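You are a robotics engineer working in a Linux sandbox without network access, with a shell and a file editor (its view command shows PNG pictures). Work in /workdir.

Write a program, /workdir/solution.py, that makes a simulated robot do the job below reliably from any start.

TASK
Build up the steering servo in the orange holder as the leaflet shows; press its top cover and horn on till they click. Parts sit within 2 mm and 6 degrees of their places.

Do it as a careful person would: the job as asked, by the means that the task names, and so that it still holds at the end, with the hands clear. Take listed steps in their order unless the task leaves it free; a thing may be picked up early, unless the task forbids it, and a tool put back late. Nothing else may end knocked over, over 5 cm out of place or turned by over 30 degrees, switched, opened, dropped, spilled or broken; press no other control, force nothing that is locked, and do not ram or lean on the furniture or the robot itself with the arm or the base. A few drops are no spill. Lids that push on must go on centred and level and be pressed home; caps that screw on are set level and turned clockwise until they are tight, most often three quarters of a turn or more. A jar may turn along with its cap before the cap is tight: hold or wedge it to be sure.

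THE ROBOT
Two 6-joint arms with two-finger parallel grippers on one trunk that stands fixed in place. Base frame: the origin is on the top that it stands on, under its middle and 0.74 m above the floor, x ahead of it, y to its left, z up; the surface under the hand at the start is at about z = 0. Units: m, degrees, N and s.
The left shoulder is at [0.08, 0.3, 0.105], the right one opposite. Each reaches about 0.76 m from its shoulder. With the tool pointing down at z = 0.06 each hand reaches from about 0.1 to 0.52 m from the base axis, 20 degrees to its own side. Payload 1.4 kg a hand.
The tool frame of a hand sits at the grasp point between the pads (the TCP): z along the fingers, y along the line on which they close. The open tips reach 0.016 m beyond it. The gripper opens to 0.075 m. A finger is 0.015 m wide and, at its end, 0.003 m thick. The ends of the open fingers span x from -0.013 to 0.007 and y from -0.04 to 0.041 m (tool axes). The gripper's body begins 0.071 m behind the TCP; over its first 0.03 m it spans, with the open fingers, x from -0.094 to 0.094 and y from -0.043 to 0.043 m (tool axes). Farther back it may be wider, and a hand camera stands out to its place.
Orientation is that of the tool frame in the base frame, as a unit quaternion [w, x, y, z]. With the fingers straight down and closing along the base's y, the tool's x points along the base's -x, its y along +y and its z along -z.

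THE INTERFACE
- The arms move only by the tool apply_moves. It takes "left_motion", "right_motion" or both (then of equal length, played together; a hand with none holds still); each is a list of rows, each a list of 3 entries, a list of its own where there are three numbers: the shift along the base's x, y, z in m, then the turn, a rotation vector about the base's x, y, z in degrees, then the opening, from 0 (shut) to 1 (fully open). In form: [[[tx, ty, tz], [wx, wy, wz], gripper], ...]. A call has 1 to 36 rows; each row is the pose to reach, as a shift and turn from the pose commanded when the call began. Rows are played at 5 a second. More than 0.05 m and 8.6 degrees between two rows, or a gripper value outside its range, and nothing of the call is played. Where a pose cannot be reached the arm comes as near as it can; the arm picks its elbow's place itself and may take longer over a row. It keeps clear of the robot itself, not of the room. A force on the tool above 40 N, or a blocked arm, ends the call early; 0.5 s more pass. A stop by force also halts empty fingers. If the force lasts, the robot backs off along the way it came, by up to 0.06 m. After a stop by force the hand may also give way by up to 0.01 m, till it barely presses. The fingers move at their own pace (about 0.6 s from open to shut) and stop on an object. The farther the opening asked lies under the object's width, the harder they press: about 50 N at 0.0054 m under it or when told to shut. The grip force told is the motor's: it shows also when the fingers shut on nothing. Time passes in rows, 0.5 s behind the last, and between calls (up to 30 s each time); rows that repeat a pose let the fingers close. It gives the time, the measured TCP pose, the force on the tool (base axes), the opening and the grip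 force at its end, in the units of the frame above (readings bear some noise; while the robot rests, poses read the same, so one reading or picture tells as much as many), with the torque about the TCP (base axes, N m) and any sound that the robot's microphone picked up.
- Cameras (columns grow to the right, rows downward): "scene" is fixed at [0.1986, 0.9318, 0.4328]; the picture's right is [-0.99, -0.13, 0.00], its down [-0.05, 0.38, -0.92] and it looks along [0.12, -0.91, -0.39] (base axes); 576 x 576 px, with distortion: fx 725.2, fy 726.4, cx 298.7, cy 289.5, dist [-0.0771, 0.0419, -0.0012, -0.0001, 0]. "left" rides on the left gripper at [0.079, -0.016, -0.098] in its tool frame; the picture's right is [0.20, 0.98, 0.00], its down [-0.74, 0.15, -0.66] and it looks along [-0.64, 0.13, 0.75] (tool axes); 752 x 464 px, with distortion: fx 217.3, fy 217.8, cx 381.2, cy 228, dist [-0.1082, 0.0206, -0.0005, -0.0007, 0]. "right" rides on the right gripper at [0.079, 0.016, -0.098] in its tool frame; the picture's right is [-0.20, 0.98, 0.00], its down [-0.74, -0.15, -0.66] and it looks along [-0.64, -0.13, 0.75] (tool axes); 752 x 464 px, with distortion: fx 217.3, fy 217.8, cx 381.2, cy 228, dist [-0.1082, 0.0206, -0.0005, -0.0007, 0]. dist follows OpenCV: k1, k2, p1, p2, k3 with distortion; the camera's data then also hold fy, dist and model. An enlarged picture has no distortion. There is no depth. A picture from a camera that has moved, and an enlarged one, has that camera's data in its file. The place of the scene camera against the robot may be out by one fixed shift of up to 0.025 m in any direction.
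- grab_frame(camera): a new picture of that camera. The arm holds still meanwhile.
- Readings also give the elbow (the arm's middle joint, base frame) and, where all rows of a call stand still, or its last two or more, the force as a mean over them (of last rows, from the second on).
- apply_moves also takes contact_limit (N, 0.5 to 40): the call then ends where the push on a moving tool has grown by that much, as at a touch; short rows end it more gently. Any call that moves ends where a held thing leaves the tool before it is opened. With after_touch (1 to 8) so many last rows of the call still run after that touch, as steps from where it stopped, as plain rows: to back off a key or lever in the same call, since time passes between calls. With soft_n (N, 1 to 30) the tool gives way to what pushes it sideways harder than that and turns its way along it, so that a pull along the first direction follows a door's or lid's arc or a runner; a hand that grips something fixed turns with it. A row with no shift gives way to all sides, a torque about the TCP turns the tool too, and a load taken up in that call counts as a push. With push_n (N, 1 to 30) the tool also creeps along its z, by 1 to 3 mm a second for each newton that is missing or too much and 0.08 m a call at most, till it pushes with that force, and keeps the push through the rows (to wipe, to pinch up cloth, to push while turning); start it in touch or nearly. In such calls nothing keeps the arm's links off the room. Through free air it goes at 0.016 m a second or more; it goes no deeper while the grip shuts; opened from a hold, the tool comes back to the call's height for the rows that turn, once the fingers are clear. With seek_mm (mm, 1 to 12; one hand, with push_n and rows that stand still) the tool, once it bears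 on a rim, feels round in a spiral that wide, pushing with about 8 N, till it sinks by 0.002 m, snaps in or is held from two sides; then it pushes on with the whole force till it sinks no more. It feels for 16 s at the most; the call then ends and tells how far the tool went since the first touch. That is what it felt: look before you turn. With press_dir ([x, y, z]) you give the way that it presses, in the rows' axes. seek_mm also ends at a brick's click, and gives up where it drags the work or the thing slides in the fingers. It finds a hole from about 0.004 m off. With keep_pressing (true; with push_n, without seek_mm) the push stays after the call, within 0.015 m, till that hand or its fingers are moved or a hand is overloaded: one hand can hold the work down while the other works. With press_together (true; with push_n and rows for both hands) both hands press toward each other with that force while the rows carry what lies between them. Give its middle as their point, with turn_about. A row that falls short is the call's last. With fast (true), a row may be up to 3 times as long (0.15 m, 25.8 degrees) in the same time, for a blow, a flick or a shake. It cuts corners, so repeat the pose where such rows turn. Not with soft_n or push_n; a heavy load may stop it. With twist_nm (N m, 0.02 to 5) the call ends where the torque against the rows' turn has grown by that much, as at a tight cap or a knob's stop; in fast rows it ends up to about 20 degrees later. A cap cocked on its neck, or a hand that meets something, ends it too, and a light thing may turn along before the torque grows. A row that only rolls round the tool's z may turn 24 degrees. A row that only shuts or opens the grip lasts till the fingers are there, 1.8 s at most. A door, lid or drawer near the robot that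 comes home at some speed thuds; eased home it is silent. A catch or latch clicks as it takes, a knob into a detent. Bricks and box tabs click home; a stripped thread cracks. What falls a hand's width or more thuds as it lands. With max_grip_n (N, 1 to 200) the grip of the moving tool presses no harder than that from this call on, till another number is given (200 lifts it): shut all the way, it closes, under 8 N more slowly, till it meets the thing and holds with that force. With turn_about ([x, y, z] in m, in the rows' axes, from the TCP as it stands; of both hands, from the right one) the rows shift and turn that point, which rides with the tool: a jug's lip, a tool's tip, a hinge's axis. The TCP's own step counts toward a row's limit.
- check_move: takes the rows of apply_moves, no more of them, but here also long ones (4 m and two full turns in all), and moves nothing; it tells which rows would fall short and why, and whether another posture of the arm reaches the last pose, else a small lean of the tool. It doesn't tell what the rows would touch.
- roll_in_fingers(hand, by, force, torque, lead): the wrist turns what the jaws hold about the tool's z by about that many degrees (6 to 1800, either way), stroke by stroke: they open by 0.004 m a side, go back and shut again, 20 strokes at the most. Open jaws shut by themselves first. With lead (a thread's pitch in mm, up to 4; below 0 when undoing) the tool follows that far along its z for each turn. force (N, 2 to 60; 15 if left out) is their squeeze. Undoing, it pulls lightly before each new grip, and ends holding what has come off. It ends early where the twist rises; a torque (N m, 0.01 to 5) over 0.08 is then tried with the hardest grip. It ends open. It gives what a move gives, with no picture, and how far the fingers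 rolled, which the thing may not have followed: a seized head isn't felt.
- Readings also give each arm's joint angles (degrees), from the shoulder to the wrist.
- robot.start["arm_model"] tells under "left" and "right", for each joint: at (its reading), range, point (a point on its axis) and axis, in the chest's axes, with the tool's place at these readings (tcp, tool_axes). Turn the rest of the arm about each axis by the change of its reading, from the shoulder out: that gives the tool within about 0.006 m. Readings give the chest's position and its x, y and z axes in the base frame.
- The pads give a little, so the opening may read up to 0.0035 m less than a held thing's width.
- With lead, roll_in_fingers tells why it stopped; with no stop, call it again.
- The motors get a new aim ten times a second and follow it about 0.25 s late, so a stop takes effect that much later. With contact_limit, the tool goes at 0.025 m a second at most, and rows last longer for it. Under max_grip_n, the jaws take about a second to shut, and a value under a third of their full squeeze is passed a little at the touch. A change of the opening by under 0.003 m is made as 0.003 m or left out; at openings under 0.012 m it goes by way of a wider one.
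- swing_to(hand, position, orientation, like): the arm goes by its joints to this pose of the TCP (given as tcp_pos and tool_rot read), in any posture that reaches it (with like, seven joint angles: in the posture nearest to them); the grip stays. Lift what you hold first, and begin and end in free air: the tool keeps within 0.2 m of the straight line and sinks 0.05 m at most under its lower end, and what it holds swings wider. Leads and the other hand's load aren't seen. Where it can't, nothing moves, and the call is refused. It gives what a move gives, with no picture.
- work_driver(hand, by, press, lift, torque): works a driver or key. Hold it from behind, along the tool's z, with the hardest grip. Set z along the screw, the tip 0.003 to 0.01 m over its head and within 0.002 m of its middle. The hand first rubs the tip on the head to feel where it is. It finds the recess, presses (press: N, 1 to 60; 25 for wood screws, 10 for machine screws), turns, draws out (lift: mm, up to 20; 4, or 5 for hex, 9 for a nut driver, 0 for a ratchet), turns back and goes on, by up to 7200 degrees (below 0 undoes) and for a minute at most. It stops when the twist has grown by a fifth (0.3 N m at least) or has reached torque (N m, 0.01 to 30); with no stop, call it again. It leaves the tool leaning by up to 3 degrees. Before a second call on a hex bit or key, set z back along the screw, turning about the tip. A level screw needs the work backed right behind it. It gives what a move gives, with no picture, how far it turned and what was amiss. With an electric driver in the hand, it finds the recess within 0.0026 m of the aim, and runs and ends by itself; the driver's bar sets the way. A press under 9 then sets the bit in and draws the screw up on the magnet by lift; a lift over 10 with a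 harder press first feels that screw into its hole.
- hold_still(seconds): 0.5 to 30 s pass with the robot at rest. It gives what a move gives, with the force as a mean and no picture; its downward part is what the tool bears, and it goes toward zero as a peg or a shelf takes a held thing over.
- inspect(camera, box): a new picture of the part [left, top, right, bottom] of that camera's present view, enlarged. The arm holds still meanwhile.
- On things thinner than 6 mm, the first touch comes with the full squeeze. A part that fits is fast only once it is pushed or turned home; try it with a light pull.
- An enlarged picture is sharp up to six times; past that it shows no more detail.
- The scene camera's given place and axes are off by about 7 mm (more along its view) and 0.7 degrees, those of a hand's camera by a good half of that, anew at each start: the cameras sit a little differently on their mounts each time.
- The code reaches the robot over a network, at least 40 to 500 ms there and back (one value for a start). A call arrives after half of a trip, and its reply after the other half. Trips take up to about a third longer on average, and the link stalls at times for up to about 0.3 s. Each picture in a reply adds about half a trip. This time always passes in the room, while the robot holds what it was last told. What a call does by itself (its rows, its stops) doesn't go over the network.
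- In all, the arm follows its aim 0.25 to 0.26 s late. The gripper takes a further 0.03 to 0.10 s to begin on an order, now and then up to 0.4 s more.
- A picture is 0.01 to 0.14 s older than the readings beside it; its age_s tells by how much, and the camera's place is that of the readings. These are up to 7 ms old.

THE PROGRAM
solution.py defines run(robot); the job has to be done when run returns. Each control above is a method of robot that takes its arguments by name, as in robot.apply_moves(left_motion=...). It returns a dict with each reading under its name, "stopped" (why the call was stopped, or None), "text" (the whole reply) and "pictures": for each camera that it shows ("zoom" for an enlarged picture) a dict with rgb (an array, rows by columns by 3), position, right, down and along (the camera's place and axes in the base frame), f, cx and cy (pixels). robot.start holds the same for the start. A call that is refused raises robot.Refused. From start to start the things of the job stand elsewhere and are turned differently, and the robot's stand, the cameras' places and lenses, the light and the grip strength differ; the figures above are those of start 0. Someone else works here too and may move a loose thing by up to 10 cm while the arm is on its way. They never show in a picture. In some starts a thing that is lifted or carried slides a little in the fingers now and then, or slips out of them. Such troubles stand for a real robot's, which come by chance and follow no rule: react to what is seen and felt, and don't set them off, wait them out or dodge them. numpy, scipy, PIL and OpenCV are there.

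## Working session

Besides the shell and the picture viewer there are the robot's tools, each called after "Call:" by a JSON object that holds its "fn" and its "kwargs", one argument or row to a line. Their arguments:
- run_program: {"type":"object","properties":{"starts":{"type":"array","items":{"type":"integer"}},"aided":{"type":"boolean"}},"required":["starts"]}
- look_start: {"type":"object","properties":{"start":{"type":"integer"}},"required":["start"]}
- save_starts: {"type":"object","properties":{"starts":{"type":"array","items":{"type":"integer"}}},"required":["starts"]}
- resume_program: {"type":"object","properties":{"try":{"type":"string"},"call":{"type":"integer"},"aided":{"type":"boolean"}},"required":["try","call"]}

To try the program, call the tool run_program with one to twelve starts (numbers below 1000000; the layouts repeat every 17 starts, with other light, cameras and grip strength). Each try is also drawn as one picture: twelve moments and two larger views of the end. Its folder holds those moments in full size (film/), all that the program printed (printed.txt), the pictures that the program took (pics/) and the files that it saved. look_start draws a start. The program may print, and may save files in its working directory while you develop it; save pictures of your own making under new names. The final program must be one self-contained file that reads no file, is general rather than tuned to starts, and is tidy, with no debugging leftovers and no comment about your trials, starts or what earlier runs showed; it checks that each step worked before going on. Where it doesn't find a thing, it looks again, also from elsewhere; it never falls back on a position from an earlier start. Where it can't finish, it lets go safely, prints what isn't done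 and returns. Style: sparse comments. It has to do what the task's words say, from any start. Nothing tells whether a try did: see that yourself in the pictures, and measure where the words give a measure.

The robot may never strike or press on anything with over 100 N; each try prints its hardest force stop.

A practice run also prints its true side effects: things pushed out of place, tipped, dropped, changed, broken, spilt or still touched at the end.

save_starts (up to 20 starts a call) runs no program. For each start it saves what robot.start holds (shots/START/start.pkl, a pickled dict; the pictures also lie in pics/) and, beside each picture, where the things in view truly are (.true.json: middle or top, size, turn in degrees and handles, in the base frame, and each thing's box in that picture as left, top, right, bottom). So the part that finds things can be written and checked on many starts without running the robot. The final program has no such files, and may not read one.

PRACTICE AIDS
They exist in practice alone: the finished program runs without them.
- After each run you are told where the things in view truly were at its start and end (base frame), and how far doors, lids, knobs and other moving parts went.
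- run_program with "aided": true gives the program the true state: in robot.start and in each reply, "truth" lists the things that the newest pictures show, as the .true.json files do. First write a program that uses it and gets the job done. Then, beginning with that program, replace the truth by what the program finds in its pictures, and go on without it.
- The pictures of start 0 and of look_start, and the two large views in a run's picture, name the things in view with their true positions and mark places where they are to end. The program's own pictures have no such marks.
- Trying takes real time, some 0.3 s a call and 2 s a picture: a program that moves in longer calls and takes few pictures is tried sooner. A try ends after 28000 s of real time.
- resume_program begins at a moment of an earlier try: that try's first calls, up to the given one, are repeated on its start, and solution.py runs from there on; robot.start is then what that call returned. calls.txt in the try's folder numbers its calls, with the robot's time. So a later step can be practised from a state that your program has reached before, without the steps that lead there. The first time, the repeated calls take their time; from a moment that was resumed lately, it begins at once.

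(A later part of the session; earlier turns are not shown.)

```bash
cd /workdir && cat src/c_arm.py src/d_parts.py | head -c 29000
```

```text
# ---------------------------------------------------------------- the arms

DOWN = np.diag([-1.0, 1.0, -1.0])
TIP = 16.0
FULL_GAP = 75.0
WRIST_TO_TCP = np.array([44.0, 0.0, 166.3])
SHOULDER, UPPER_ARM, FOREARM, WRIST = np.array([20.0, 105.0]), 264.0, np.array([245.0, 60.0]), 74.0
JOINT_LOW = np.array([-145, -88, 2, -88, -88, -118])
JOINT_HIGH = np.array([145, 118, 175, 88, 88, 118])
FINGER_CUE = (-0.5, 3, -2)


def hand(p, yaw, lean=0):
    """A tool pose; the camera looks toward yaw, and lean swings the fingertips that way."""
    return frame(rot([0, 0, yaw]) @ rot([0, -lean, 0]) @ DOWN, p)


def finger_solids(gap):
    """Generous bounds of both fingers in the tool frame."""
    low = [(7.5, 0, 16.6), (7.5, 3.4, 16.6), (-3.5, 0, 16.6), (-3.5, 3.4, 16.6)]
    mid = [(7.5, 0, 0), (7.5, 6.5, 0), (-23, 0, 0), (-23, 6.5, 0)]
    high = [(7.5, 0, -40), (7.5, 32, -40), (-75, 0, -40), (-75, 20, -40)]
    return [(np.array(a + b) + [0, gap / 2, 0]) * [1, s, 1] for s in (-1, 1) for a, b in ((low, mid), (mid, high))]


def fingertips(gap):
    tip = np.array([(7, 0.06, 15.7), (7, 2.0, 16.35), (7, 3, 15.5), (-3.3, 0.06, 15.7), (7, 0, 0), (7, 5.77, 0), (-19, 0, 0)])
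    rest = Piece([(7, y, z) for y in (-60, 60) for z in (1, -30)])
    return [Piece((tip + [0, gap / 2, 0]) * [1, s, 1], FINGER_CUE, f'tip{s}') for s in (1, -1)] + [rest]


class Arm:
    """One arm. Its true pose is the read one corrected by joint offsets that are learnt from pictures."""

    SPREAD = np.array([1.5, 2, 2.5, 3, 3, 2, 12, 12, 8, 1.2, 1.2, 1.0, 0.4, 0.4, 0.3])

    def __init__(self, robot, side):
        self.robot, self.side = robot, side
        start = robot.start
        self.base = np.array(start['arm_model'][side]['point'][0][:2]) * 1e3 + np.array(start['chest position'][:2]) * 1e3
        self.error, self.cov = np.zeros(15), np.diag(self.SPREAD ** 2)
        self.take(start)
        self.aim, self.seen_at, self.grip = self.read, self.read, self.gap
        self.wide = Shot(start['pictures'][side])
        self.mount = inv(self.read) @ self.wide.told
        self.calibrated = self.oriented = self.prepared = self.clicked = False
        self.load = None

    def call(self, control, **arguments):
        try:
            reply = getattr(self.robot, control)(**arguments)
        except self.robot.Refused as refusal:
            raise Trouble(f'{control} was refused: {refusal}') from None
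        self.clicked |= any(word in str(reply.get('heard')) for word in ('snap', 'click'))
        return reply

    def take(self, reply):
        w, x, y, z = reply[self.side + '_tool_rot']
        self.read = frame(Rotation.from_quat([x, y, z, w]).as_matrix(), np.array(reply[self.side + '_tcp_pos']) * 1e3)
        self.gap = reply[self.side + '_opening'] * 1e3
        self.force = np.array(reply.get(self.side + '_mean force', reply[self.side + '_contact_force']))

    def joints(self, T):
        """Base azimuth, shoulder, elbow, wrist pitch, wrist swing and roll for a pose."""
        W = T[:3, 3] - T[:3, :3] @ WRIST_TO_TCP - [*self.base, 0]
        azimuth = np.degrees(np.arctan2(W[1], W[0]))
        M = rot([0, 0, -azimuth]) @ T[:3, :3] @ DOWN
        pitch, swing, roll = np.arctan2(M[0, 2], M[2, 2]), -np.arcsin(np.clip(M[1, 2], -1, 1)), np.arctan2(M[1, 0], M[1, 1])
        d = np.array([norm(W[:2]), W[2]]) + WRIST * np.array([np.sin(pitch), np.cos(pitch)]) - SHOULDER
        a, b = UPPER_ARM, norm(FOREARM)
        bend = np.arccos(np.clip((d @ d - a * a - b * b) / (2 * a * b), -1, 1))
        shoulder = np.arctan2(d[0], d[1]) - np.arctan2(b * np.sin(bend), a + b * np.cos(bend))
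        elbow = bend + np.arctan2(FOREARM[1], FOREARM[0])
        return np.r_[azimuth, np.degrees([shoulder, elbow, np.pi + pitch - shoulder - elbow, swing, roll])]

    def links(self, q):
        """The frames of the elbow, the wrist and the tool at these joint angles."""
        shoulder = flat(*self.base, 0, q[0]) @ frame(rot([0, q[1], 0]), (SHOULDER[0], 0, SHOULDER[1]))
        elbow = shoulder @ frame(rot([0, q[2] - 90, 0]), (0, 0, UPPER_ARM))
        wrist = elbow @ frame(rot([0, q[3] - 90, 0]), (FOREARM[0], 0, FOREARM[1]))
        R = rot([q[4], 0, 0]) @ rot([0, 0, q[5]]) @ DOWN
        return elbow, wrist, wrist @ frame(R, R @ WRIST_TO_TCP - [0, 0, WRIST])

    def true(self, q, error=None):
        e = self.error if error is None else error
        T = self.links(q + e[:6])[2]
        return frame(rot(e[12:]) @ T[:3, :3], T[:3, 3] + e[6:9] + e[9:12])

    def solve(self, T):
        """The joint readings at which the tool truly has this pose."""
        e = self.error
        return self.joints(frame(rot(-e[12:]) @ T[:3, :3], T[:3, 3] - e[6:9] - e[9:12])) - e[:6]

    def slack(self, T):
        """How far the joints are from their ends at this pose; below zero it is out of reach."""
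        q = self.solve(T)
        return min((q - JOINT_LOW).min(), (JOINT_HIGH - q).min(), (q[2] + self.error[2] - 22) / 2)

    @property
    def pose(self):
        return self.true(self.joints(self.read))

    @property
    def camera(self):
        return self.pose @ self.mount

    @property
    def lag(self):
        """How far the hand stays above its aim; it presses with about 0.7 N for each mm."""
        return self.read[2, 3] - self.aim[2, 3]

    @property
    def dropped(self):
        """Whether the fingers have shut where the load should be."""
        return self.load is not None and self.gap < self.load.width - self.load.give - 4

    def sees(self, T, P):
        """The share of these points that is in the picture at this pose of the hand; none if any is behind the camera."""
        x, y, z = carry(inv(T @ self.mount), P).T
        return np.mean(z > np.maximum(np.abs(x) / 1.8, np.abs(y) / 1.1)) * (z.min() > 20)

    def correct(self, fit, size, place, doubt):
        """Learns the arm's error from a thing seen near place, and returns the thing's best pose."""
        moved = twist(inv(self.seen_at) @ self.read)
        keep = np.r_[np.ones(9), np.full(6, np.exp(-norm(moved[:3]) / 120 - norm(moved[3:]) / 50))]
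        self.seen_at, self.error = self.read, self.error * keep
        play = np.r_[np.zeros(9), 0.6, 0.6, 0.4, 0.08, 0.08, 0.1]
        self.cov = self.cov * np.outer(keep, keep) + np.diag(self.SPREAD ** 2 * (1 - keep ** 2) + play ** 2)
        q, V = self.joints(self.read), np.diag(np.array(doubt, float) ** 2)
        ray = np.r_[fit.T[:3, 3] @ fit.T[:3, :3], 0, 0, 0]
        noise = 4 * fit.cov + np.outer(ray, ray) * (0.1 / size) ** 2 + np.diag([0.03] * 3 + [12 / size] * 3) ** 2

        def miss(e):
            return twist(inv(place) @ self.true(q, e) @ self.mount @ fit.T)

        e = self.error
        for _ in range(3):
            y = miss(e)
            H = np.array([miss(e + d) - y for d in np.eye(15) * 0.01]).T / 0.01
            S = inv(H @ self.cov @ H.T + V + noise)
            pull = S @ (y + H @ (self.error - e))
            e = self.error - self.cov @ H.T @ pull
        self.error, self.cov = e, self.cov - self.cov @ H.T @ S @ H @ self.cov
        return nudge(place, V @ pull)

    def play(self, poses, rest=1, **options):
        """Sends poses, as the motors would read them, as rows."""
        for k in range(0, len(poses), 30):
            part = poses[k:k + 30]
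            rows = [[list((T[:3, 3] - self.aim[:3, 3]) / 1e3), list(rotvec(T[:3, :3] @ self.aim[:3, :3].T)),
                     float(np.clip(self.grip / FULL_GAP, 0, 1))] for T in part]
            rows += rows[-1:] * (rest if k + 30 >= len(poses) else 0)
            reply = self.call('apply_moves', **{self.side + '_motion': rows}, **options)
            self.take(reply)
            hitch = reply['stopped'] or 'out of reach' in reply['text'] and f'the {self.side} arm cannot get there'
            self.aim = self.read if hitch else part[-1]
            if self.dropped:
                raise Trouble(f'the {self.load.name} slipped out of the fingers')
            if hitch:
                raise Trouble(hitch)

    def follow(self, way, pace=30.0, **options):
        """Goes through these joint readings in even rows."""
        poses, last = [], self.joints(self.aim)
        for q in way:
            ends = [self.links(last + (q - last) * t)[2] for t in np.linspace(0, 1, 5)]
            steps = np.array([twist(inv(a) @ b) for a, b in zip(ends, ends[1:])])
            n = int(4 * max(norm(steps[:, :3], axis=1).max() / pace, norm(steps[:, 3:], axis=1).max() / 7)) + 1
            poses += [self.links(last + (q - last) * (i + 1) / n)[2] for i in range(n)]
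            last = q
        self.play(poses, **options)

    def line(self, T, pace=10.0, **options):
        """Aims straight at a true pose."""
        A = self.true(self.joints(self.aim))
        d, w = T[:3, 3] - A[:3, 3], rotvec(T[:3, :3] @ A[:3, :3].T)
        n = int(max(norm(d) / pace, norm(w) / 6)) + 1
        way = [frame(rot(w * t) @ A[:3, :3], A[:3, 3] + d * t) for t in np.arange(1, n + 1) / n]
        self.play([self.links(self.solve(P))[2] for P in way], **options)

    def moved(self, d=(0, 0, 0), turn=(0, 0, 0)):
        """The aim, shifted and turned. Small turns only add play."""
        A = self.true(self.joints(self.aim))
        return frame(rot(np.multiply(turn, norm(turn) > 0.7)) @ A[:3, :3], A[:3, 3] + d)

    def step(self, d, turn=(0, 0, 0), **options):
        self.line(self.moved(d, turn), **options)

    def swoop(self, d, turn):
        """A step that ends from above, each joint from the same side every time, so that friction repeats itself."""
        T = self.moved(d, turn)
        q = self.solve(T)
        up = self.solve(raised(T, 8)) - q
        back = up + 0.6 * np.where(up < -0.01, -1, 1)
        self.follow([self.solve(self.moved((0, 0, max(d[2], 0) + 4)))] + [q + back * t for t in (1, 1, 0.75, 0.5, 0.25, 0)])

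    def toward(self, T):
        """The shift and the turn that are missing to a pose."""
        now = self.pose
        return T[:3, 3] - now[:3, 3], rotvec(T[:3, :3] @ now[:3, :3].T)

    def set_gap(self, gap, force=40):
        self.grip = gap
        self.play([self.aim], rest=3, max_grip_n=force)

    def settle(self):
        """In free air the hand comes to rest near its aim."""
        off = twist(inv(self.aim) @ self.read)
        if norm(off[:3]) > 10 or norm(off[3:]) > 3:
            self.aim = self.read
            raise Trouble(f'the {self.side} arm did not get through')

    def dress(self, pic):
        shot = Shot(pic)
        solids = finger_solids(self.gap) + [box(50, 70, -110, -40, x=-42)]
        if self.load:
            solids += [carry(self.load.held, P) for P in self.load.solids]
        shot.hidden = [shot.hull(inv(self.mount), P)[1] for P in solids]
        return shot

    def snap(self):
        return self.dress(self.call('grab_frame', camera=self.side)['pictures'][self.side])

    def zoom(self, points, margin):
        """An enlarged picture of these points in the tool frame."""
        wide, C = self.wide, carry(inv(self.mount), points)
        uv = wide.project(np.eye(4), C)
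        pad = margin * wide.f[0] / max(C[:, 2].mean(), 50)
        size = np.array([wide.w, wide.h])
        low, high = np.clip(uv.min(0) - pad, 0, size), np.clip(uv.max(0) + pad, 0, size)
        half = size / 2 * np.clip(((high - low) / size).max(), 1 / 6, 0.7)
        mid = np.clip((low + high) / 2, half, size - half)
        corners = [int(v) for v in np.r_[mid - half, mid + half]]
        return self.dress(self.call('inspect', camera=self.side, box=corners)['pictures']['zoom'])

    def calibrate(self):
        """Finds where the camera truly sits, from the fingertips."""
        model = fingertips(self.gap)
        shot = self.zoom(np.r_[model[0].P[:4], model[1].P[:4]], 12)
        shot.hidden, told = [], inv(self.mount)
        poses = slide(shot, [shifted(told, (0, 0, z)) for z in range(-16, 17, 2)], model, shot.f[0] * 0.09, 30)
        fits = [Fit(shot, T, model, (9, 9, 9, 0.6, 0.3, 0.6), (8, 5, 3, 2, 2), told) for T in foremost(poses, 4)]
        fit = max(fits, key=lambda f: f.quality)
        if len(fit.share) == 2 and min(fit.share.values()) > 0.8:
            self.mount, self.calibrated = inv(fit.T), True


# ---------------------------------------------------------------- the things on the bench

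DARK, LIGHT, RED, NOT_RED, NOT_MAT = (-1, 0, 0), (1, 0, 0), (0, 1.5, -1.5), (0, -2, 0), (0.3, 3, -1.5)
FLOOR, RIM, DECK = 6.0, 24.0, 38.0
MIDDLE_PIN, OUTPUT_PIN = -1.0, 16.0
PEG_SEAT, LENGTH = 20.0, 66.0


class Thing:
    """model: its outlines; solids: convex bounds; paint: points and their colours; marks: colour, place and size of a patch."""

    def __init__(self, name, model, solids, paint=(), marks=(), period=360):
        self.name, self.model, self.solids, self.paint, self.marks, self.period = name, model, solids, paint, marks, period
        self.points = np.concatenate(solids)
        self.size = np.ptp(self.points, axis=0).max()
        self.planes = [np.unique(ConvexHull(P).equations.round(3), axis=0) for P in solids]
        self.turns = np.arange(0, period, min(9, period / 4)) if period else (0,)
        self.pose, self.last, self.pegged = None, None, False

    @property
    def tumbled(self):
        return self.pose is not None and tilt(self.pose) > 4

    def lose(self, where):
        self.pose, self.last, self.pegged = None, where[:3, 3] * [1, 1, 0], False

    def distance(self, P, floor=-10):
        """The least distance from these points to what stands out over the height floor."""
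        local = carry(inv(self.pose), P)
        tall = [E for E, S in zip(self.planes, self.solids) if S[:, 2].max() + self.pose[2, 3] > floor + 3]
        return min([(local @ E[:, :3].T + E[:, 3]).max(1).min() for E in tall] + [1e3])


class Part(Thing):
    """A piece of the servo.

    across, height, force: how it is gripped; seat: its x and z on the case; mouth: the z at which it meets its guide;
    rough: its outlines from any side; rests: the tilts at which it lies still; give: how far a light grip squashes it.
    """

    def __init__(self, *looks, across, height, force, seat, mouth, rough, rests,
                 peg=None, leeway=0, period=360, clicks=False, give=0):
        super().__init__(*looks, period=period)
        self.across, self.height, self.force, self.seat, self.mouth = across, height, force, seat, mouth
        self.rough, self.rests, self.peg, self.leeway, self.clicks, self.give = rough, rests, peg, leeway, clicks, give
        self.boxy, self.pegged, self.held, self.tried = period == 360, peg is not None, None, []
        self.middle = (self.points.min(0) + self.points.max(0)) / 2
        self.detail, self.stroke, self.width = 1.6 if self.boxy else 3, mouth - seat[1], across

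    def widths(self, pose):
        """The widths by which it can be taken. A box on its side or its back is taken by its ends."""
        if self.boxy and (abs(pose[2, 1]) > abs(pose[2, 0]) + 0.35 or tilt(pose) > 135):
            return [LENGTH]
        return [self.across, LENGTH] if self.boxy and tilt(pose) < 4 else [self.across]

    def bottom(self, pose):
        return carry(pose, self.points)[:, 2].min()

    def gripped(self, gap):
        """Its outlines between fingers with this gap."""
        squash = [1, min((gap + 0.8) / self.width, 1) if self.give else 1, 1]
        return [p.but(P=carry(inv(self.held), carry(self.held, p.P) * squash)) for p in self.model]

    def yaw(self, pose, width):
        """The yaw of a hand that closes squarely on this width; None if any will do."""
        x, y, _ = pose[:3, 0 if width == LENGTH else 1] if self.boxy else np.cross(pose[:3, 2], (0, 0, 1))
        return np.degrees(np.arctan2(-x, y)) if np.hypot(x, y) > 0.2 else None

    def attitudes(self):
        """Ways in which it may lie, each with whether it would rest so on a flat top."""
        if self.boxy:
            tips = [(t, 0, 0) for t in range(0, 360, 30)] + [(0, -25, 0), (0, 25, 0)]
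        else:
            tips = [(t, 0, 0) for t in (0, 20, 45, 70, 90, 110, 140, 160, 180) if self.period or t <= 90]
        return [(rot([0, 0, a]) @ rot(v), v[0] in self.rests and not v[1])
                for v in tips for a in range(0, 360, 15 if self.boxy else 20 if v[0] % 180 else 360)]


def make_holder():
    body = box(38.7, 21.6, FLOOR, RIM)
    screws = [Piece(np.r_[ring(3.26, FLOOR, x, y), ring(2, FLOOR + 1.5, x, y)], DARK, 'screws')
              for x in (-55.5, 55.5) for y in (-33.2, 33.2)]
    model = [Piece(rect(38.7, 21.6, RIM), LIGHT, 'rim', either=True, face=1, weight=0.5),
             Piece(body, (0, 1.5, 1.5), 'frame'), *screws, Piece(box(62.44, 40.09, FLOOR - 1.4, FLOOR, 0.8, 0.7, 0.7), NOT_MAT, 'plate')]
    paint = [(np.r_[grid(range(-36, 37, 12), (-19, 19), [21]), grid((-36, 36), (-7, 7), [21])], 'orange'),
             (np.r_[grid((-57, 57), (-24, 0, 24), [FLOOR]), grid((-45, 45), (-35, 35), [FLOOR])], 'grey')]
    return Thing('holder', model, [body, box(62.5, 40, 0, FLOOR)], paint, [('orange', (0, 0, 18), 60)], 180)


def make_block():
    slab = box(80, 50, 2.4, 12, 1.5, 1, 1)
    pegs = grid((-52, 0, 52), (-26, 26), [12])
    model = [Piece(drum(12.6, z, 47 if (x, y) == (0, -26) else 30, x, y)) for x, y, z in pegs] + [Piece(slab, NOT_MAT, 'slab')]
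    paint = [(np.r_[grid(range(-75, 76, 25), (-45, 45), [12]), grid((-75, -26, 26, 75), (-20, 0, 20), [12])], 'other'),
             (grid((-75, -26, 26, 75), (-44, 0, 44), [12]), 'grey'),
             (np.r_[grid(range(-80, 81, 40), (-62, 62), [6]), grid((-92, 92), (-40, 0, 40), [6])], 'mat')]
    marks = [('brass', (-52, -26, 24), 23), ('green', (52, 26, 23), 13)]
    return Thing('peg block', model, [slab] + [drum(6, z, 22.5, x, y)[::6] for x, y, z in pegs], paint, marks)


def make_leaflet():
    def face(xs, heights):
        return np.array([(x, -93 + 151 * h, 265 * h) for x in xs for h in heights])

    along = range(-200, 201, 25)
    paint = [(face(along, (0.025, 0.05)), 'pale'), (face((-203, -70, 70, 203), np.linspace(0.05, 0.95, 7)), 'pale'),
             (face(along[::2], (0.04, 0.1, 0.2, 0.35)), 'other'),
             (grid(along, (-104, -116), [0]), 'mat'), (grid((-240, -222, 222, 240), (-95, -75), [0]), 'mat')]
    return Thing('leaflet', [], [np.r_[face((-210, 210), (0, 1)), grid((-210, 210), [100], [0])]], paint)


def make_mast():
    mast = Thing('mast', [], [drum(55, 0, 45), np.r_[ring(45, 45), ring(25, 150)], drum(25, 0, 900)])
    mast.pose = np.eye(4)
    return mast


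def make_pedestal(base):
    pedestal = Thing('pedestal', [], [box(60, 120, 0, 32), drum(56, 0, 172)])
    pedestal.pose = flat(*base)
    return pedestal


def case_model(sunk):
    """The case's outlines, less what lies under the height sunk."""
    pins = [Piece(np.r_[drum(r, DECK, DECK + 21 - 0.8 * r, x), ring(0.8 * r, DECK + 21 - 0.35 * r, x), ring(0.4 * r, DECK + 21, x)],
                  NOT_RED, 'pins', weight=0.3, above=DECK + 7) for r, x in ((1.55, MIDDLE_PIN), (2.05, OUTPUT_PIN))]
    studs = [Piece(drum(2.6, DECK, DECK + 2.5, x, y)) for x in (-28.5, 28.5) for y in (-11, 11)]
    return [*pins, Piece(drum(3.6, DECK, DECK + 5, -15.6)), Piece(ring(7.24, DECK, -15.6), NOT_RED, 'motor', face=1), *studs,
            Piece(box(32.95, 15.92, 12.5, DECK, 1.6, 1.6, 0.3), RED, 'body', glossy=True, above=sunk),
            Piece(box(32.95, 15.92, 0, 12.5, 1.6, 0.3, 1.6), (-0.5, 0, -1), 'foot', glossy=True, above=sunk)]


def make_case():
    paint = [(grid((-29, -6, 8, 29), (-12, 12), [DECK]), 'red'), (grid((-25, 0, 25), [0], [15]), 'other'),
             (np.r_[grid((-42, 42), (-10, 10), [20]), grid((-20, 20), (-27, 27), [20])], 'mat')]
    return Part('case', case_model(-1), [box(33, 16, 0, DECK), box(10.5, 2, DECK, 59.5, x=8)], paint, [('red', (0, 0, 28), 62)],
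                across=32, height=27, force=40, seat=(0, 0), mouth=RIM - FLOOR, rough=case_model(-1), rests=(0, 90, 180, 270))


def make_cover():
    grey = (-0.3, 4, -3)
    top = [Piece(ring(4.66, 28.85, OUTPUT_PIN), LIGHT, 'bore', either=True, face=1, weight=0.5),
           Piece(ring(8.94, 28.8, OUTPUT_PIN), NOT_RED, 'inner', face=1, weight=0.4),
           Piece(drum(12.94, 28.7, 29.1, OUTPUT_PIN), (0, 2, 0), 'outer', face=1)]
    body = Piece(box(33, 15.8, 0, 28.7, 4, 2.1), grey, 'body', weight=0.7)
    model = [*top, *[Piece(box(5, 13, 2, 9, x=x)) for x in (-37.5, 37.5)], body]
    rough = [*top, body, *[Piece(box(4.5, 12, 4, 7, x=x), grey, 'lugs') for x in (-37.5, 37.5)],
             Piece(rect(31, 14, 0, 2), DARK, 'mouth', face=-1, weight=0.7)]
    paint = [(ring(11, 29, OUTPUT_PIN, n=10), 'red'), (grid((-29, -15, 0), (-12, 12), [27]), 'dark'), (grid((-25, 0), [0], [8]), 'other')]
    return Part('top cover', model, [box(33, 16, 0, 29), box(42, 12, 4, 7)], paint, [('red', (OUTPUT_PIN, 0, 29), 22)],
                across=32, height=17, force=45, seat=(0, DECK), mouth=DECK + 40.5, rough=rough, rests=(0, 90, 180, 270), clicks=True)


def make_gear(name, colour, cue, cogs, radius, thick, tall, bore, hub, **fitting):
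    shaft = tall > 2 * radius
    hole = Piece(ring(bore, tall), LIGHT, 'bore', either=True, face=1, weight=2)
    model = [hole, Piece(drum(hub, thick, tall)), Piece(teeth(cogs, radius + 0.5, thick), LIGHT, 'teeth', either=True, face=1, loop=True)]
    faces = [Piece(ring(radius + 0.4, z), LIGHT, 'face', either=True, face=face, weight=0.5) for z, face in ((thick, 1), (0, -1))]
    rough = [hole, Piece(drum(4 if shaft else hub, thick, tall), LIGHT, 'hub', either=True, weight=1 if shaft else 0.5), faces[0],
             Piece(drum(radius + 0.8, 0, thick), cue, 'disc', either=shaft), faces[1],
             Piece(ring(2.1 if shaft else bore, 0), DARK, 'bore', face=-1, weight=2)]
    paint = [(ring(8, thick, n=10), colour), (ring(18, 0, n=10), 'mat')]
    return Part(name, model, [drum(radius + 1.1, 0, thick), drum(hub, thick, tall)], paint, [(colour, (0, 0, thick), 23)],
                across=2 * radius, height=thick / 2, force=20, mouth=DECK + 21, rough=rough, rests=(0, 110 if shaft else 180),
                leeway=15, period=360 / cogs, **fitting)


def make_ring(name, model, thick, colour, patch, **fitting):
    """A ring that is the same either way up."""
    rough = model + [p.but(P=p.P * [1, 1, 0], face=-1) for p in model if p.face]
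    paint = [(ring(6, thick - 1, n=8), colour), (ring(20, 0, n=10), 'mat')]
    return Part(name, model, [drum(8, 0, thick)], paint, [(colour, (0, 0, thick - 1), patch)], across=16, mouth=DECK + 40.5,
                rough=rough, rests=(0, 90), leeway=180, period=0, **fitting)


def make_horn():
    bore, disc = Piece(ring(3.75, 11), DARK, 'bore', face=1), Piece(drum(14, 6.15, 11), (0, -1, -1.5), 'disc')
    holes = [Piece(ring(1.22, 11, x, y, 16), DARK, 'holes', face=1) for x, y, _ in ring(10.58, 0, n=8)]
    rough = [Piece(ring(3.75, 11), LIGHT, 'bore', either=True, face=1, weight=1.5), disc,
             Piece(drum(7, 0, 6), LIGHT, 'hub', either=True, weight=0.5), Piece(ring(3.9, 0), DARK, 'bore', face=-1, weight=1.5)]
    paint = [(ring(7, 11, n=8), 'blue'), (ring(20, 0, n=10), 'mat')]
    return Part('horn', [bore, *holes, disc], [drum(14, 6, 11), drum(7, 0, 6)], paint, [('blue', (0, 0, 9), 28)], across=28, height=8,
                force=40, seat=(OUTPUT_PIN, DECK + 33), mouth=DECK + 40.5, rough=rough, rests=(0, 180), period=45, clicks=True)


def make_parts():
    """All parts, in the leaflet's order."""
    bearing = [Piece(ring(5.29, 5), (0, 2, 2), 'inner', face=1), Piece(ring(6.77, 5), (0, -2, -2), 'outer', face=1),
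               Piece(np.r_[drum(8, 0.6, 4.4), ring(7.5, 5)], LIGHT, 'race', either=True, weight=0.4)]
    seal = [Piece(ring(5.24, 4), LIGHT, 'lip', either=True, face=1, weight=0.4),
            Piece(np.r_[drum(8, 1.3, 2.85), ring(6.6, 0), ring(6.9, 4)], NOT_RED, 'rim')]
    return [
        make_case(),
        make_gear('white gear', 'pale', (1, 1, 0), 39, 11, 4, 9, 1.72, 5.6, peg=(52, -26), seat=(MIDDLE_PIN, DECK)),
        make_gear('brass gear', 'brass', (0, 2, 2), 41, 11.5, 4, 9.2, 2.17, 5.6, peg=(-52, -26), seat=(OUTPUT_PIN, DECK + 4.5)),
        make_gear('black gear', 'dark', (-1, 1, -1), 41, 11.5, 4, 10.1, 1.68, 6.1, peg=(-52, 26), seat=(MIDDLE_PIN, DECK + 9)),
        make_gear('output gear', 'grey', (1, 3, -1.5), 39, 11, 5, 27, 1.08, 5.2, peg=(0, -26), seat=(OUTPUT_PIN, DECK + 13.5)),
        make_ring('ball bearing', bearing, 5, 'other', 17, height=2.5, force=20, peg=(0, 26), seat=(OUTPUT_PIN, DECK + 21.2)),
        make_cover(),
        make_ring('dust seal', seal, 4, 'green', 13, height=1.2, force=12, peg=(52, 26), seat=(OUTPUT_PIN, DECK + 29), give=3),
        make_horn()]


class View:
    """A wide picture from a hand."""

    def __init__(self, arm):
        self.arm, self.q, self.shot = arm, arm.joints(arm.read), arm.snap()
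        self.colours = self.shot.colours()

    @property
    def camera(self):
        return self.arm.true(self.q) @ self.arm.mount

    def patches(self, thing):
        """Spots where a patch of the right colour and size lies, each with the patch's place on the thing."""
        camera = self.camera
        for colour, mark, size in thing.marks:
            _, _, stats, middles = cv2.connectedComponentsWithStats(np.uint8(self.colours[colour] > 0.9))
            for area, uv in zip(stats[1:, cv2.CC_STAT_AREA], middles[1:]):
                if area >= 8:
                    p, across, down = self.shot.ground(camera, uv + [[0, 0], [1, 0], [0, 1]], mark[2])
                    slant = (camera[2, 3] - p[2]) / norm(camera[:3, 3] - p)
                    if slant > 0.35 and 0.45 < np.sqrt(area * norm(np.cross(across - p, down - p)) * slant ** 0.5) / size < 1.35:
                        yield p, np.array(mark, float)

    def guesses(self, thing):
        """Likely poses of a thing, the best first."""
        near, yaws = grid(range(-12, 13, 3), range(-12, 13, 3), [0]), np.arange(0, thing.period if thing.period > 90 else 1, 4)
        found = [agreement([self], thing, p + near, yaws, mark) for p, mark in self.patches(thing)]
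        return [T for score, T in sorted(found, key=lambda f: -f[0]) if score > 0.72]

    def cover(self, spots, P):
        """For each spot, the share of these points round it at which something hides the mat."""
        return (sample(self.colours['other'], self.shot.project(inv(self.camera), spots[:, None] + P)) > 0.9).mean(1)


def agreement(views, thing, spots, yaws, mark=(0, 0, 0)):
    """The pose, of all these spots and yaws, at which the thing's colours agree best with the views."""
    turns, score = np.array([rot([0, 0, a]).T for a in yaws]), np.zeros((len(spots), len(yaws)))
    for view, (P, colour), k in itertools.product(views, thing.paint, range(0, len(spots), 100)):
        uv = view.shot.project(inv(view.camera), spots[k:k + 100, None, None] + (P - mark) @ turns)
        score[k:k + 100] += sample(view.colours[colour], uv).mean(-1) / len(thing.paint) / len(views)
    i, j = np.unravel_index(cv2.blur(score, (3, 1)).argmax(), score.shape)
    return score[i, j], flat(*spots[i], yaws[j]) @ frame(None, -np.array(mark))


Finding = collections.namedtuple('Finding', 'merit quality place pose')


def recognise(part, looks, p, reach):
    """The pose near p, of all in which a part may lie, that fits these pictures and their cameras best."""
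    attitudes, findings = part.attitudes(), []
    slid = [slide(shot, [inv(camera) @ frame(R, p - R @ part.middle) for R, _ in attitudes], part.rough, reach * part.detail, 20)
            for shot, camera in looks]
    scores = [sum(s[i][0] for s in slid) * (1 + 0.15 * rests) for i, (_, rests) in enumerate(attitudes)]
    for i in np.argsort(scores)[-12:]:
        R, rests = attitudes[i]
        slant = 8 if not rests else 1 if abs(R[2, 2]) > 0.99 else 4
        fits = [Fit(shot, s[i][1], part.rough, (8, 8, 8, slant, slant, 8), (6, 4, 3, 2, 2)) for (shot, _), s in zip(looks, slid)]
        seen = [camera @ fit.T for (_, camera), fit in zip(looks, fits)]
        places = [carry(T, part.middle) for T in seen]
        rays = [m - camera[:3, 3] for m, (_, camera) in zip(places, looks)]
        trust = [np.eye(3) - 0.97 * np.outer(r, r) / (r @ r) for r in rays]
        place = np.linalg.solve(sum(trust), sum(W @ m for W, m in zip(trust, places)))
        R = Rotation.from_matrix([T[:3, :3] for T in seen]).mean().as_matrix()
        spread = np.mean([(m - place) @ W @ (m - place) / 50 + (tilt(frame(R.T) @ T) / 20) ** 2 for W, m, T in zip(trust, places, seen)])
        quality = np.mean([fit.quality * (fit.count >= 15) for fit in fits]) / (1 + spread)
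        merit = np.mean([fit.merit for fit in fits]) * (1 + 0.15 * rests) / (1 + spread)
        findings.append(Finding(merit, quality, place, frame(R, place - R @ part.middle)))
    return max(findings, key=lambda f: f.merit)
```

```bash
cd /workdir && cat src/c_arm.py src/d_parts.py | tail -c +29001
```

```text
(no output)
```

```bash
cd /workdir && cat src/e_bench.py
```

```text
# ---------------------------------------------------------------- finding things and getting about

CRUISE = 135.0
LEANS = (0, 8, 16, 24, 32, 40)
ASIDE = ((0, 0, 0), (-45, 0, 0), (45, 0, 0), (0, 45, 0), (0, -45, 0), (-90, 0, 0))
FIXED, NEAR, LOOSE = (0.02, 0.02, 0.02, 0.01, 0.01, 0.01), (3, 3, 0.2, 0.1, 0.1, 5), (60, 60, 0.4, 0.2, 0.2, 30)
BODY = np.r_[grid((-80, -35, 10), (-66, -22, 22, 66), (-45, -70)), grid((-80, -35, 10, 55), (-43, 0, 43), (-71, -101)),
             grid([95], (-35, 0, 35), [-84]), grid((60, 105), (-35, 0, 35), (-100, -135)),
             ring(45, -130, -44, n=8), ring(45, -200, -44, n=8)]


def finger_points(gap):
    """Points on the outside of the fingers, in the tool frame."""
    z = np.r_[np.arange(TIP, 0, -4), np.arange(0, -41, -8)]
    far, thick = -3.3 - 1.25 * (TIP - z), np.interp(-z, (-TIP, 0, 40), (3, 6, 30))
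    finger = np.concatenate([np.c_[7 + (far - 7) * t, gap / 2 + thick * u, z] for t in (0, 0.5, 1) for u in (0, 1 - t / 2)])
    return np.r_[finger, finger * [1, -1, 1]]


def azimuth(arm, p):
    """The direction from an arm's base to a point."""
    return np.degrees(np.arctan2(p[1] - arm.base[1], p[0] - arm.base[0]))


def column(arm, T, top=CRUISE):
    """Poses from T up to the height top, leaning outward only as far as the arm needs."""
    inward, enough = rot([0, 0, azimuth(arm, T[:3, 3])])[:, 1], min(arm.slack(T), 6) - 1
    poses = []
    for p in np.linspace(T[:3, 3], np.maximum(T[:3, 3], (-1e4, -1e4, top)), 4):
        leaning = (frame(rot(-inward * lean) @ T[:3, :3], p) for lean in range(0, 31, 3))
        poses.append(next((P for P in leaning if arm.slack(P) > enough), frame(T[:3, :3], p)))
    return poses


class Bench:
    """What is known of the bench, and how the arms look at it and move over it."""

    def __init__(self, robot):
        self.arms = [Arm(robot, side) for side in ('left', 'right')]
        self.holder, self.block, self.leaflet, self.mast = make_holder(), make_block(), make_leaflet(), make_mast()
        self.fixtures = [self.leaflet, self.mast] + [make_pedestal(arm.base) for arm in self.arms]
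        self.parts = make_parts()
        self.case, self.fitted = self.parts[0], []

    @property
    def things(self):
        return [t for t in [self.holder, self.block] + self.fixtures + self.parts if t.pose is not None]

    def seat(self, part):
        if part is self.case:
            return raised(self.holder.pose, FLOOR)
        return self.case.pose @ flat(part.seat[0], 0, part.seat[1])

    def home(self, part):
        return self.block.pose @ flat(*part.peg, PEG_SEAT)

    def support(self, p):
        """The height of what lies under a point."""
        tops = [(self.case, (33, 16), FLOOR + DECK)] * bool(self.fitted) + [(self.holder, (62, 40), FLOOR), (self.block, (80, 50), 12.0)]
        return next((top for thing, half, top in tops
                     if thing.pose is not None and (np.abs(carry(inv(thing.pose), p)[:2]) < half).all()), 0.0)

    def perch(self, arm, direction):
        return hand(carry(flat(*arm.base, 0, direction), (180, 0, 175)), direction, 10)

    def outward(self, arm):
        return 1 if arm.side == 'left' else -1

    def park(self, arm):
        T = self.perch(arm, 15 * self.outward(arm))
        if norm(T[:3, 3] - arm.pose[:3, 3]) > 20:
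            self.travel(arm, T)

    def take_turn(self, arm):
        """Gets the other arm out of the way."""
        for other in self.arms:
            if other is not arm:
                self.park(other)

    def clearance(self, arm, q, gap, spare=(), floor=-10):
        """The least distance from the arm at these joint readings to the mat and to all but the spared things."""
        (elbow, wrist, _), T = arm.links(q), arm.true(q)
        P = np.r_[finger_points(gap), BODY]
        if arm.load and arm.load not in spare:
            P = np.r_[P, carry(arm.load.held, arm.load.points[::4])]
        P, forearm = carry(T, P), np.linspace(elbow[:3, 3], wrist[:3, 3], 6)
        gaps = [carry(T, BODY)[:, 2].min() - 4]
        for thing in self.things:
            if thing in (self.leaflet, self.mast):
                gaps += [thing.distance(P) - 6, thing.distance(forearm) - 45]
            elif thing not in spare and thing is not arm.load:
                gaps.append(thing.distance(P, floor))
        return min(gaps)

    def comfort(self, arm, T, gap, spare=(), floor=-10, lift=25):
        """The least margin, of the joints and to other things, at a pose and on the way up from it, which is straight at first."""
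        slack = 2 * min(arm.slack(T), arm.slack(raised(T, lift))) - 6
        if slack < 0:
            return slack - 10
        poses = [T] + column(arm, raised(T, lift))[::3]
        return min(slack, 12, 2 * arm.slack(poses[-1]) - 2, *(self.clearance(arm, arm.solve(P), gap, spare, floor) for P in poses))

    def in_sight(self, arm, T, p, thing):
        """Whether, from this pose of the hand, nothing else stands before a thing at a point."""
        ray = (T @ arm.mount)[:3, 3] - p
        ray = p + np.arange(25, 101, 10)[:, None] * ray / norm(ray)
        return all(other.distance(ray) > 5 for other in self.things if other is not thing)

    def room(self, arm, way, steps):
        """The least clearance, and the least height of the hand, along a way through these joint readings."""
        qs = np.concatenate([np.linspace(a, b, steps + 1)[1:] for a, b in zip(way, way[1:])])
        return min(self.clearance(arm, q, arm.gap) for q in qs), min(arm.true(q)[2, 3] for q in qs)

    def rise(self, arm, top=CRUISE):
        if arm.pose[2, 3] < top - 10:
            arm.follow([arm.solve(T) for T in column(arm, arm.moved((0, 0, arm.lag)), top)[1:]], pace=20)

    def travel(self, arm, T):
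        """Goes up, over and down to a pose, by a way that is free."""
        self.rise(arm)
        start, end = arm.joints(arm.aim), arm.solve(T)
        tucked = [np.r_[q[0], arm.solve(self.perch(arm, q[0]))[1:4], 0, q[5]] for q in (start, end)]
        ways = [[end], [np.r_[end[0], start[1:]], end], [np.r_[start[0], end[1:]], end], [*tucked, end]]
        arm.follow(max(ways, key=lambda way: min(20, *np.subtract(self.room(arm, [start] + way, 8), (0, 95)))))
        arm.settle()

    def ferry(self, arm, T):
        """Carries the load to a pose by the lowest way that is free."""
        under = arm.pose[2, 3] - arm.load.bottom(arm.pose @ arm.load.held)
        for top in under + np.array([50, 70, 90]):
            clearance, height = self.room(arm, [arm.solve(column(arm, arm.pose, top)[-1]), arm.solve(T)], 24)
            if clearance > 12 and height > under + 40:
                self.rise(arm, top)
                arm.follow([arm.solve(T)], pace=20)
                return arm.settle()
        self.travel(arm, column(arm, T)[-1])
        arm.line(T, pace=15)

    def prepare(self, arm):
        """Makes way for an arm. At its first use it finds its fingertips and the holder."""
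        self.take_turn(arm)
        for _ in () if arm.calibrated and (arm.oriented or arm.prepared) else self.views([arm]):
            if arm.calibrated and (self.holder.pose is None or self.locate(arm, self.holder, FIXED)):
                break
        if not arm.calibrated:
            raise Trouble(f'the {arm.side} camera cannot make out the fingertips')
        arm.prepared = True

    def views(self, arms=None):
        """Wide pictures over the whole bench, from one arm after the other."""
        for arm in arms or self.arms:
            self.take_turn(arm)
            arm.grip = FULL_GAP
            for direction in (-10, -35, -60, -85, 25):
                T = self.perch(arm, direction * self.outward(arm))
                if self.clearance(arm, arm.solve(T), FULL_GAP) > 15:
                    self.travel(arm, T)
                    if not arm.calibrated:
                        arm.calibrate()
                    yield View(arm)

    def lookouts(self, p, rolls, leans=LEANS, part=None):
        """Brings an open hand over a point, turned in one way after the other; only where a part there would be in sight."""
        arms = sorted(self.arms, key=lambda arm: norm(arm.base - p[:2]) - 100 * arm.oriented)
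        for roll in rolls:
            for arm, aside, lean in itertools.product(arms, ASIDE, leans):
                yaw = azimuth(arm, p) + roll
                T = hand(carry(flat(p[0], p[1], CRUISE, yaw), aside), yaw, lean)
                shown = arm.sees(T, p + ring(25, 0, n=8)) == 1 and (not part or self.in_sight(arm, T, p, part))
                if shown and self.comfort(arm, T, FULL_GAP, lift=0) > 2:
                    self.prepare(arm)
                    arm.grip = FULL_GAP
                    self.travel(arm, T)
                    yield arm
                    break

    def measure(self, arm, thing, guess, reach, turns, hiding=()):
        """Fits a thing's outlines in an enlarged picture, less what these solids hide; None if they do not fit."""
        if not arm.sees(arm.pose, carry(guess, thing.points)):
            return None
        shot = arm.zoom(carry(inv(arm.pose) @ guess, thing.points), reach + 3)
        shot.hidden += [shot.hull(inv(arm.camera), P)[1] for P in hiding]
        slant = 0.3 + 3 * np.sqrt(np.trace(arm.cov[:6, :6]) / np.sum(Arm.SPREAD[:6] ** 2))
        fit = match(shot, [inv(arm.camera) @ guess], thing.model, reach, turns, slant)
        lean = tilt(inv(guess) @ arm.camera @ fit.T)
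        return fit if fit.quality > 0.55 and fit.count >= 25 and lean < 2 + 2 * slant else None

    def sight(self, arm, thing, guess=None, reach=4.0, turns=(0,), doubt=LOOSE):
        """Looks closely for a thing near a pose; a good fit places the thing and corrects the arm."""
        if thing.tumbled:
            return self.track(arm, thing, reach + 2)
        guess = thing.pose if guess is None else guess
        hiding = [carry(part.pose, P) for part in self.fitted for P in part.solids] if thing is self.holder else ()
        fit = self.measure(arm, thing, guess, reach, turns, hiding)
        if fit:
            place = thing.pose if doubt is FIXED else level(arm.camera @ fit.T, guess[2, 3])
            thing.pose = level(arm.correct(fit, thing.size, place, doubt), guess[2, 3])
            arm.oriented |= thing is self.holder
            for part in self.parts:
                if part.pegged and thing is self.block:
                    part.pose = self.home(part)
        return fit

    def screened(self, view, p):
        """Whether a point lies in or behind something that stands on the bench for good."""
        ray = np.linspace(view.camera[:3, 3], p, 60)
        return any(thing.pose is not None and thing.distance(ray) < 0 for thing in self.fixtures)

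    def taken(self, part, pose):
        """Whether a part seen here would rather be another one."""
        return part in self.parts and any(other is not part and other.pose is not None and abs(other.across - part.across) < 2
                                          and (np.abs(other.pose[:3, 3] - pose[:3, 3]) < (8, 8, 4 if other in self.fitted else 40)).all()
                                          for other in self.parts)

    def spot(self, view, thing, doubt=LOOSE):
        """Looks closely at what could be the thing, standing upright, in a wide picture."""
        for guess in view.guesses(thing)[:3]:
            if self.screened(view, guess[:3, 3]) or self.taken(thing, guess):
                continue
            if doubt is FIXED:
                guess = flat(*guess[:3, 3], heading(thing.pose))
            turns = thing.turns if thing in self.parts else np.arange(-8, 9, 4)
            if self.sight(view.arm, thing, guess, 20, turns, doubt):
                return True
        return False

    def locate(self, arm, thing, doubt=LOOSE):
        """Finds a thing from where the arm is: near its known place, else anywhere in view."""
        fit = self.sight(arm, thing, None, 25 if arm.oriented else 50, (-4, 0, 4), doubt)
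        return fit or not thing.tumbled and self.spot(View(arm), thing, doubt)

    def orient(self, arm, p):
        """Corrects the arm by the holder and the block, if they are near a point."""
        for thing, doubt, reach in ((self.holder, FIXED, 260), (self.block, LOOSE, 150)):
            if thing.pose is not None and norm(thing.pose[:2, 3] - p[:2]) < reach and arm.sees(arm.pose, carry(thing.pose, thing.points)):
                self.locate(arm, thing, doubt)

    def seated(self, arm, part, seat):
        """Counts a part as fitted if it is seen to sit on its seat."""
        top = part.seat[1] + part.points[:, 2].max()
        shaft = [carry(self.case.pose, drum(4.3, top, part.mouth, OUTPUT_PIN))] if DECK + 25 < top < part.mouth > DECK + 30 else []
        thing = Thing(part.name, case_model(RIM - FLOOR + 1), part.solids) if part is self.case else part
        fit = self.measure(arm, thing, seat, 6, part.turns if part.period < 45 else (0,), shaft)
        if not fit or part is self.case and fit.quality < 0.75:
            return False
        seen = arm.camera @ fit.T
        ray = seen[:3, 3] - arm.camera[:3, 3]
        miss, ray = seen[:3, 3] - seat[:3, 3], ray / norm(ray)
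        across = miss - ray * (miss[:2] @ ray[:2]) / (ray[:2] @ ray[:2] + 0.05)
        if norm(across[:2]) > 2 or across[2] > 2.5 or miss[2] > 1.5 + 100 / part.size:
            return False
        part.pose = level(seen, FLOOR) if part is self.case else seat
        self.fitted.append(part)
        return True

    def peek(self, arm, part, p):
        """A coarse picture of a spot, less the other loose parts, with its camera."""
        shot, T = arm.zoom(carry(inv(arm.pose), [p]), part.size / 2 + 28), inv(arm.camera)
        for other in self.parts:
            if other is not part and other.pose is not None and other not in self.fitted and norm(other.pose[:2, 3] - p[:2]) < 70:
                shot.hidden += [shot.hull(T @ other.pose, P)[1] for P in other.solids]
        return shot.shrunk(min(1, part.detail * norm(carry(T, p)) / shot.f[0])), arm.camera

    def track(self, arm, part, reach):
        """Looks closely for a part that lies askew."""
        shot, camera = self.peek(arm, part, carry(part.pose, part.middle))
        fit = match(shot, [inv(camera) @ part.pose], part.rough, reach, slant=4)
        if fit.quality > 0.5 and fit.count >= 15:
            part.pose = arm.correct(fit, 5, part.pose, (2, 2, 2, 4, 4, 4))
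            return fit

    def examine(self, part, p):
        """What is seen of a part near a point from three sides."""
        looks = []
        for arm in self.lookouts(p, (0, 80, -80), LEANS[2:] + LEANS[:2], part):
            self.orient(arm, p)
            looks.append(self.peek(arm, part, p))
        return recognise(part, looks, recognise(part, looks, p, 20).place, 5) if looks else Finding(0, 0, p, None)

    def lay(self, part, finding):
        """The pose of a part that was found, made level and put on what lies under it if it nearly is."""
        R = finding.pose[:3, :3]
        if not part.period and tilt(R) > 90:
            R = R @ rot([180, 0, 0])
        if tilt(R) < 9:
            R = rot([0, 0, heading(R)])
        pose = frame(R, finding.place - R @ part.middle)
        over = part.bottom(pose) - self.support(finding.place)
        return raised(pose, -over if over < 7 else 0)

    def comb(self, arm, part, count):
        """Looks for a lost part on its seat, on its peg and at so many of the spots round about where the mat is hidden."""
        self.orient(arm, part.last)
        if not part.clicks and norm(self.seat(part)[:2, 3] - part.last[:2]) < 40 and self.seated(arm, part, self.seat(part)):
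            return True
        if part.peg and norm(self.home(part)[:2, 3] - part.last[:2]) < 40 and self.sight(arm, part, self.home(part), 4, part.turns, NEAR):
            part.pegged = True
            return True
        view, spots = View(arm), part.last + sorted(grid(range(-280, 281, 28), range(-280, 281, 28), [0]), key=norm)
        spots[:, 2] = [self.support(p) + part.middle[2] for p in spots]
        spots = spots[view.cover(spots, grid(range(-12, 13, 3), range(-12, 13, 3), [0])) > 0.05]
        spots = itertools.islice((p for p in spots if not self.screened(view, p)), count)
        findings = [recognise(part, [self.peek(arm, part, p)], p, 20) for p in spots]
        findings = [f for f in findings if f.quality > 0.45 and f.merit > (20 if count < 30 else 9) and not self.taken(part, f.pose)]
        for _ in range(3):
            if not findings:
                break
            best = max(findings, key=lambda f: f.merit)
            findings = [f for f in findings if norm(f.place[:2] - best.place[:2]) > 15]
            found = self.examine(part, best.place)
            if found.quality > 0.54 and found.merit > (27 if count < 50 else 20) and not self.taken(part, found.pose):
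                part.pose = self.lay(part, found)
                return True
        return False

    def search(self, things):
        for thing in things:
            if thing.pose is None and thing.last is not None:
                for arm, count in zip(self.lookouts(thing.last, (0, 75, -75)), (14, 40, 70)):
                    if self.comb(arm, thing, count) if thing in self.parts else self.spot(View(arm), thing):
                        break
        missing = [thing for thing in things if thing.pose is None]
        for view in self.views() if missing else ():
            missing = [thing for thing in missing if not self.spot(view, thing)]
            if not missing:
                break
        if missing:
            raise Trouble('cannot find the ' + ', the '.join(thing.name for thing in missing))

    def survey(self):
        for arm in self.arms:
            arm.grip = FULL_GAP
            arm.follow([arm.solve(self.perch(arm, arm.joints(arm.read)[0]))])
        seen = []
        for view in self.views():
            seen.append(view)
            for thing in (self.holder, self.block):
                if thing.pose is None:
                    self.spot(view, thing)
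            if len(seen) >= 5 and self.holder.pose is not None:
                break
        self.leaflet.pose = agreement(seen, self.leaflet, grid(range(250, 851, 15), range(-510, 511, 15), [0]), np.arange(-180, 1, 5))[1]
        self.adjust_leaflet(seen)
        self.search([self.holder, self.block] + [part for part in self.parts if not part.peg])
        self.adjust_leaflet(seen + [View(self.read_holder())])

    def adjust_leaflet(self, views):
        T, near = self.leaflet.pose, range(-30, 31, 3)
        self.leaflet.pose = agreement(views, self.leaflet, T[:3, 3] + grid(near, near, [0]), heading(T) + np.arange(-8, 9))[1]

    def read_holder(self):
        """Turns the holder's x toward OUTPUT: its lettering is then on the side of -y. Gives the arm that read it."""
        for arm in self.lookouts(self.holder.pose[:3, 3], (60, -60, 90, -90, 0)):
            fit = self.locate(arm, self.holder) and self.sight(arm, self.holder)
            if fit:
                ink = [self.ink(fit, side) for side in (-1, 1)]
                if max(ink) > 0.06 and min(ink) < max(ink) / 3:
                    self.holder.pose = self.holder.pose @ flat(0, 0, 0, 0 if ink[0] > ink[1] else 180)
                    return arm
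        raise Trouble('cannot read the holder')

    def ink(self, fit, side):
        uv = fit.shot.project(fit.T, grid(np.arange(-35, 35, 0.25), side * np.arange(27, 35, 0.25), [FLOOR]))
        strip = sample(fit.shot.ch, uv.reshape(280, -1, 2))[..., 0]
        marks = cv2.morphologyEx(strip, cv2.MORPH_BLACKHAT, np.ones((9, 9))) > 0.15
        return np.mean(marks.ravel() & fit.shot.shows(uv))
```

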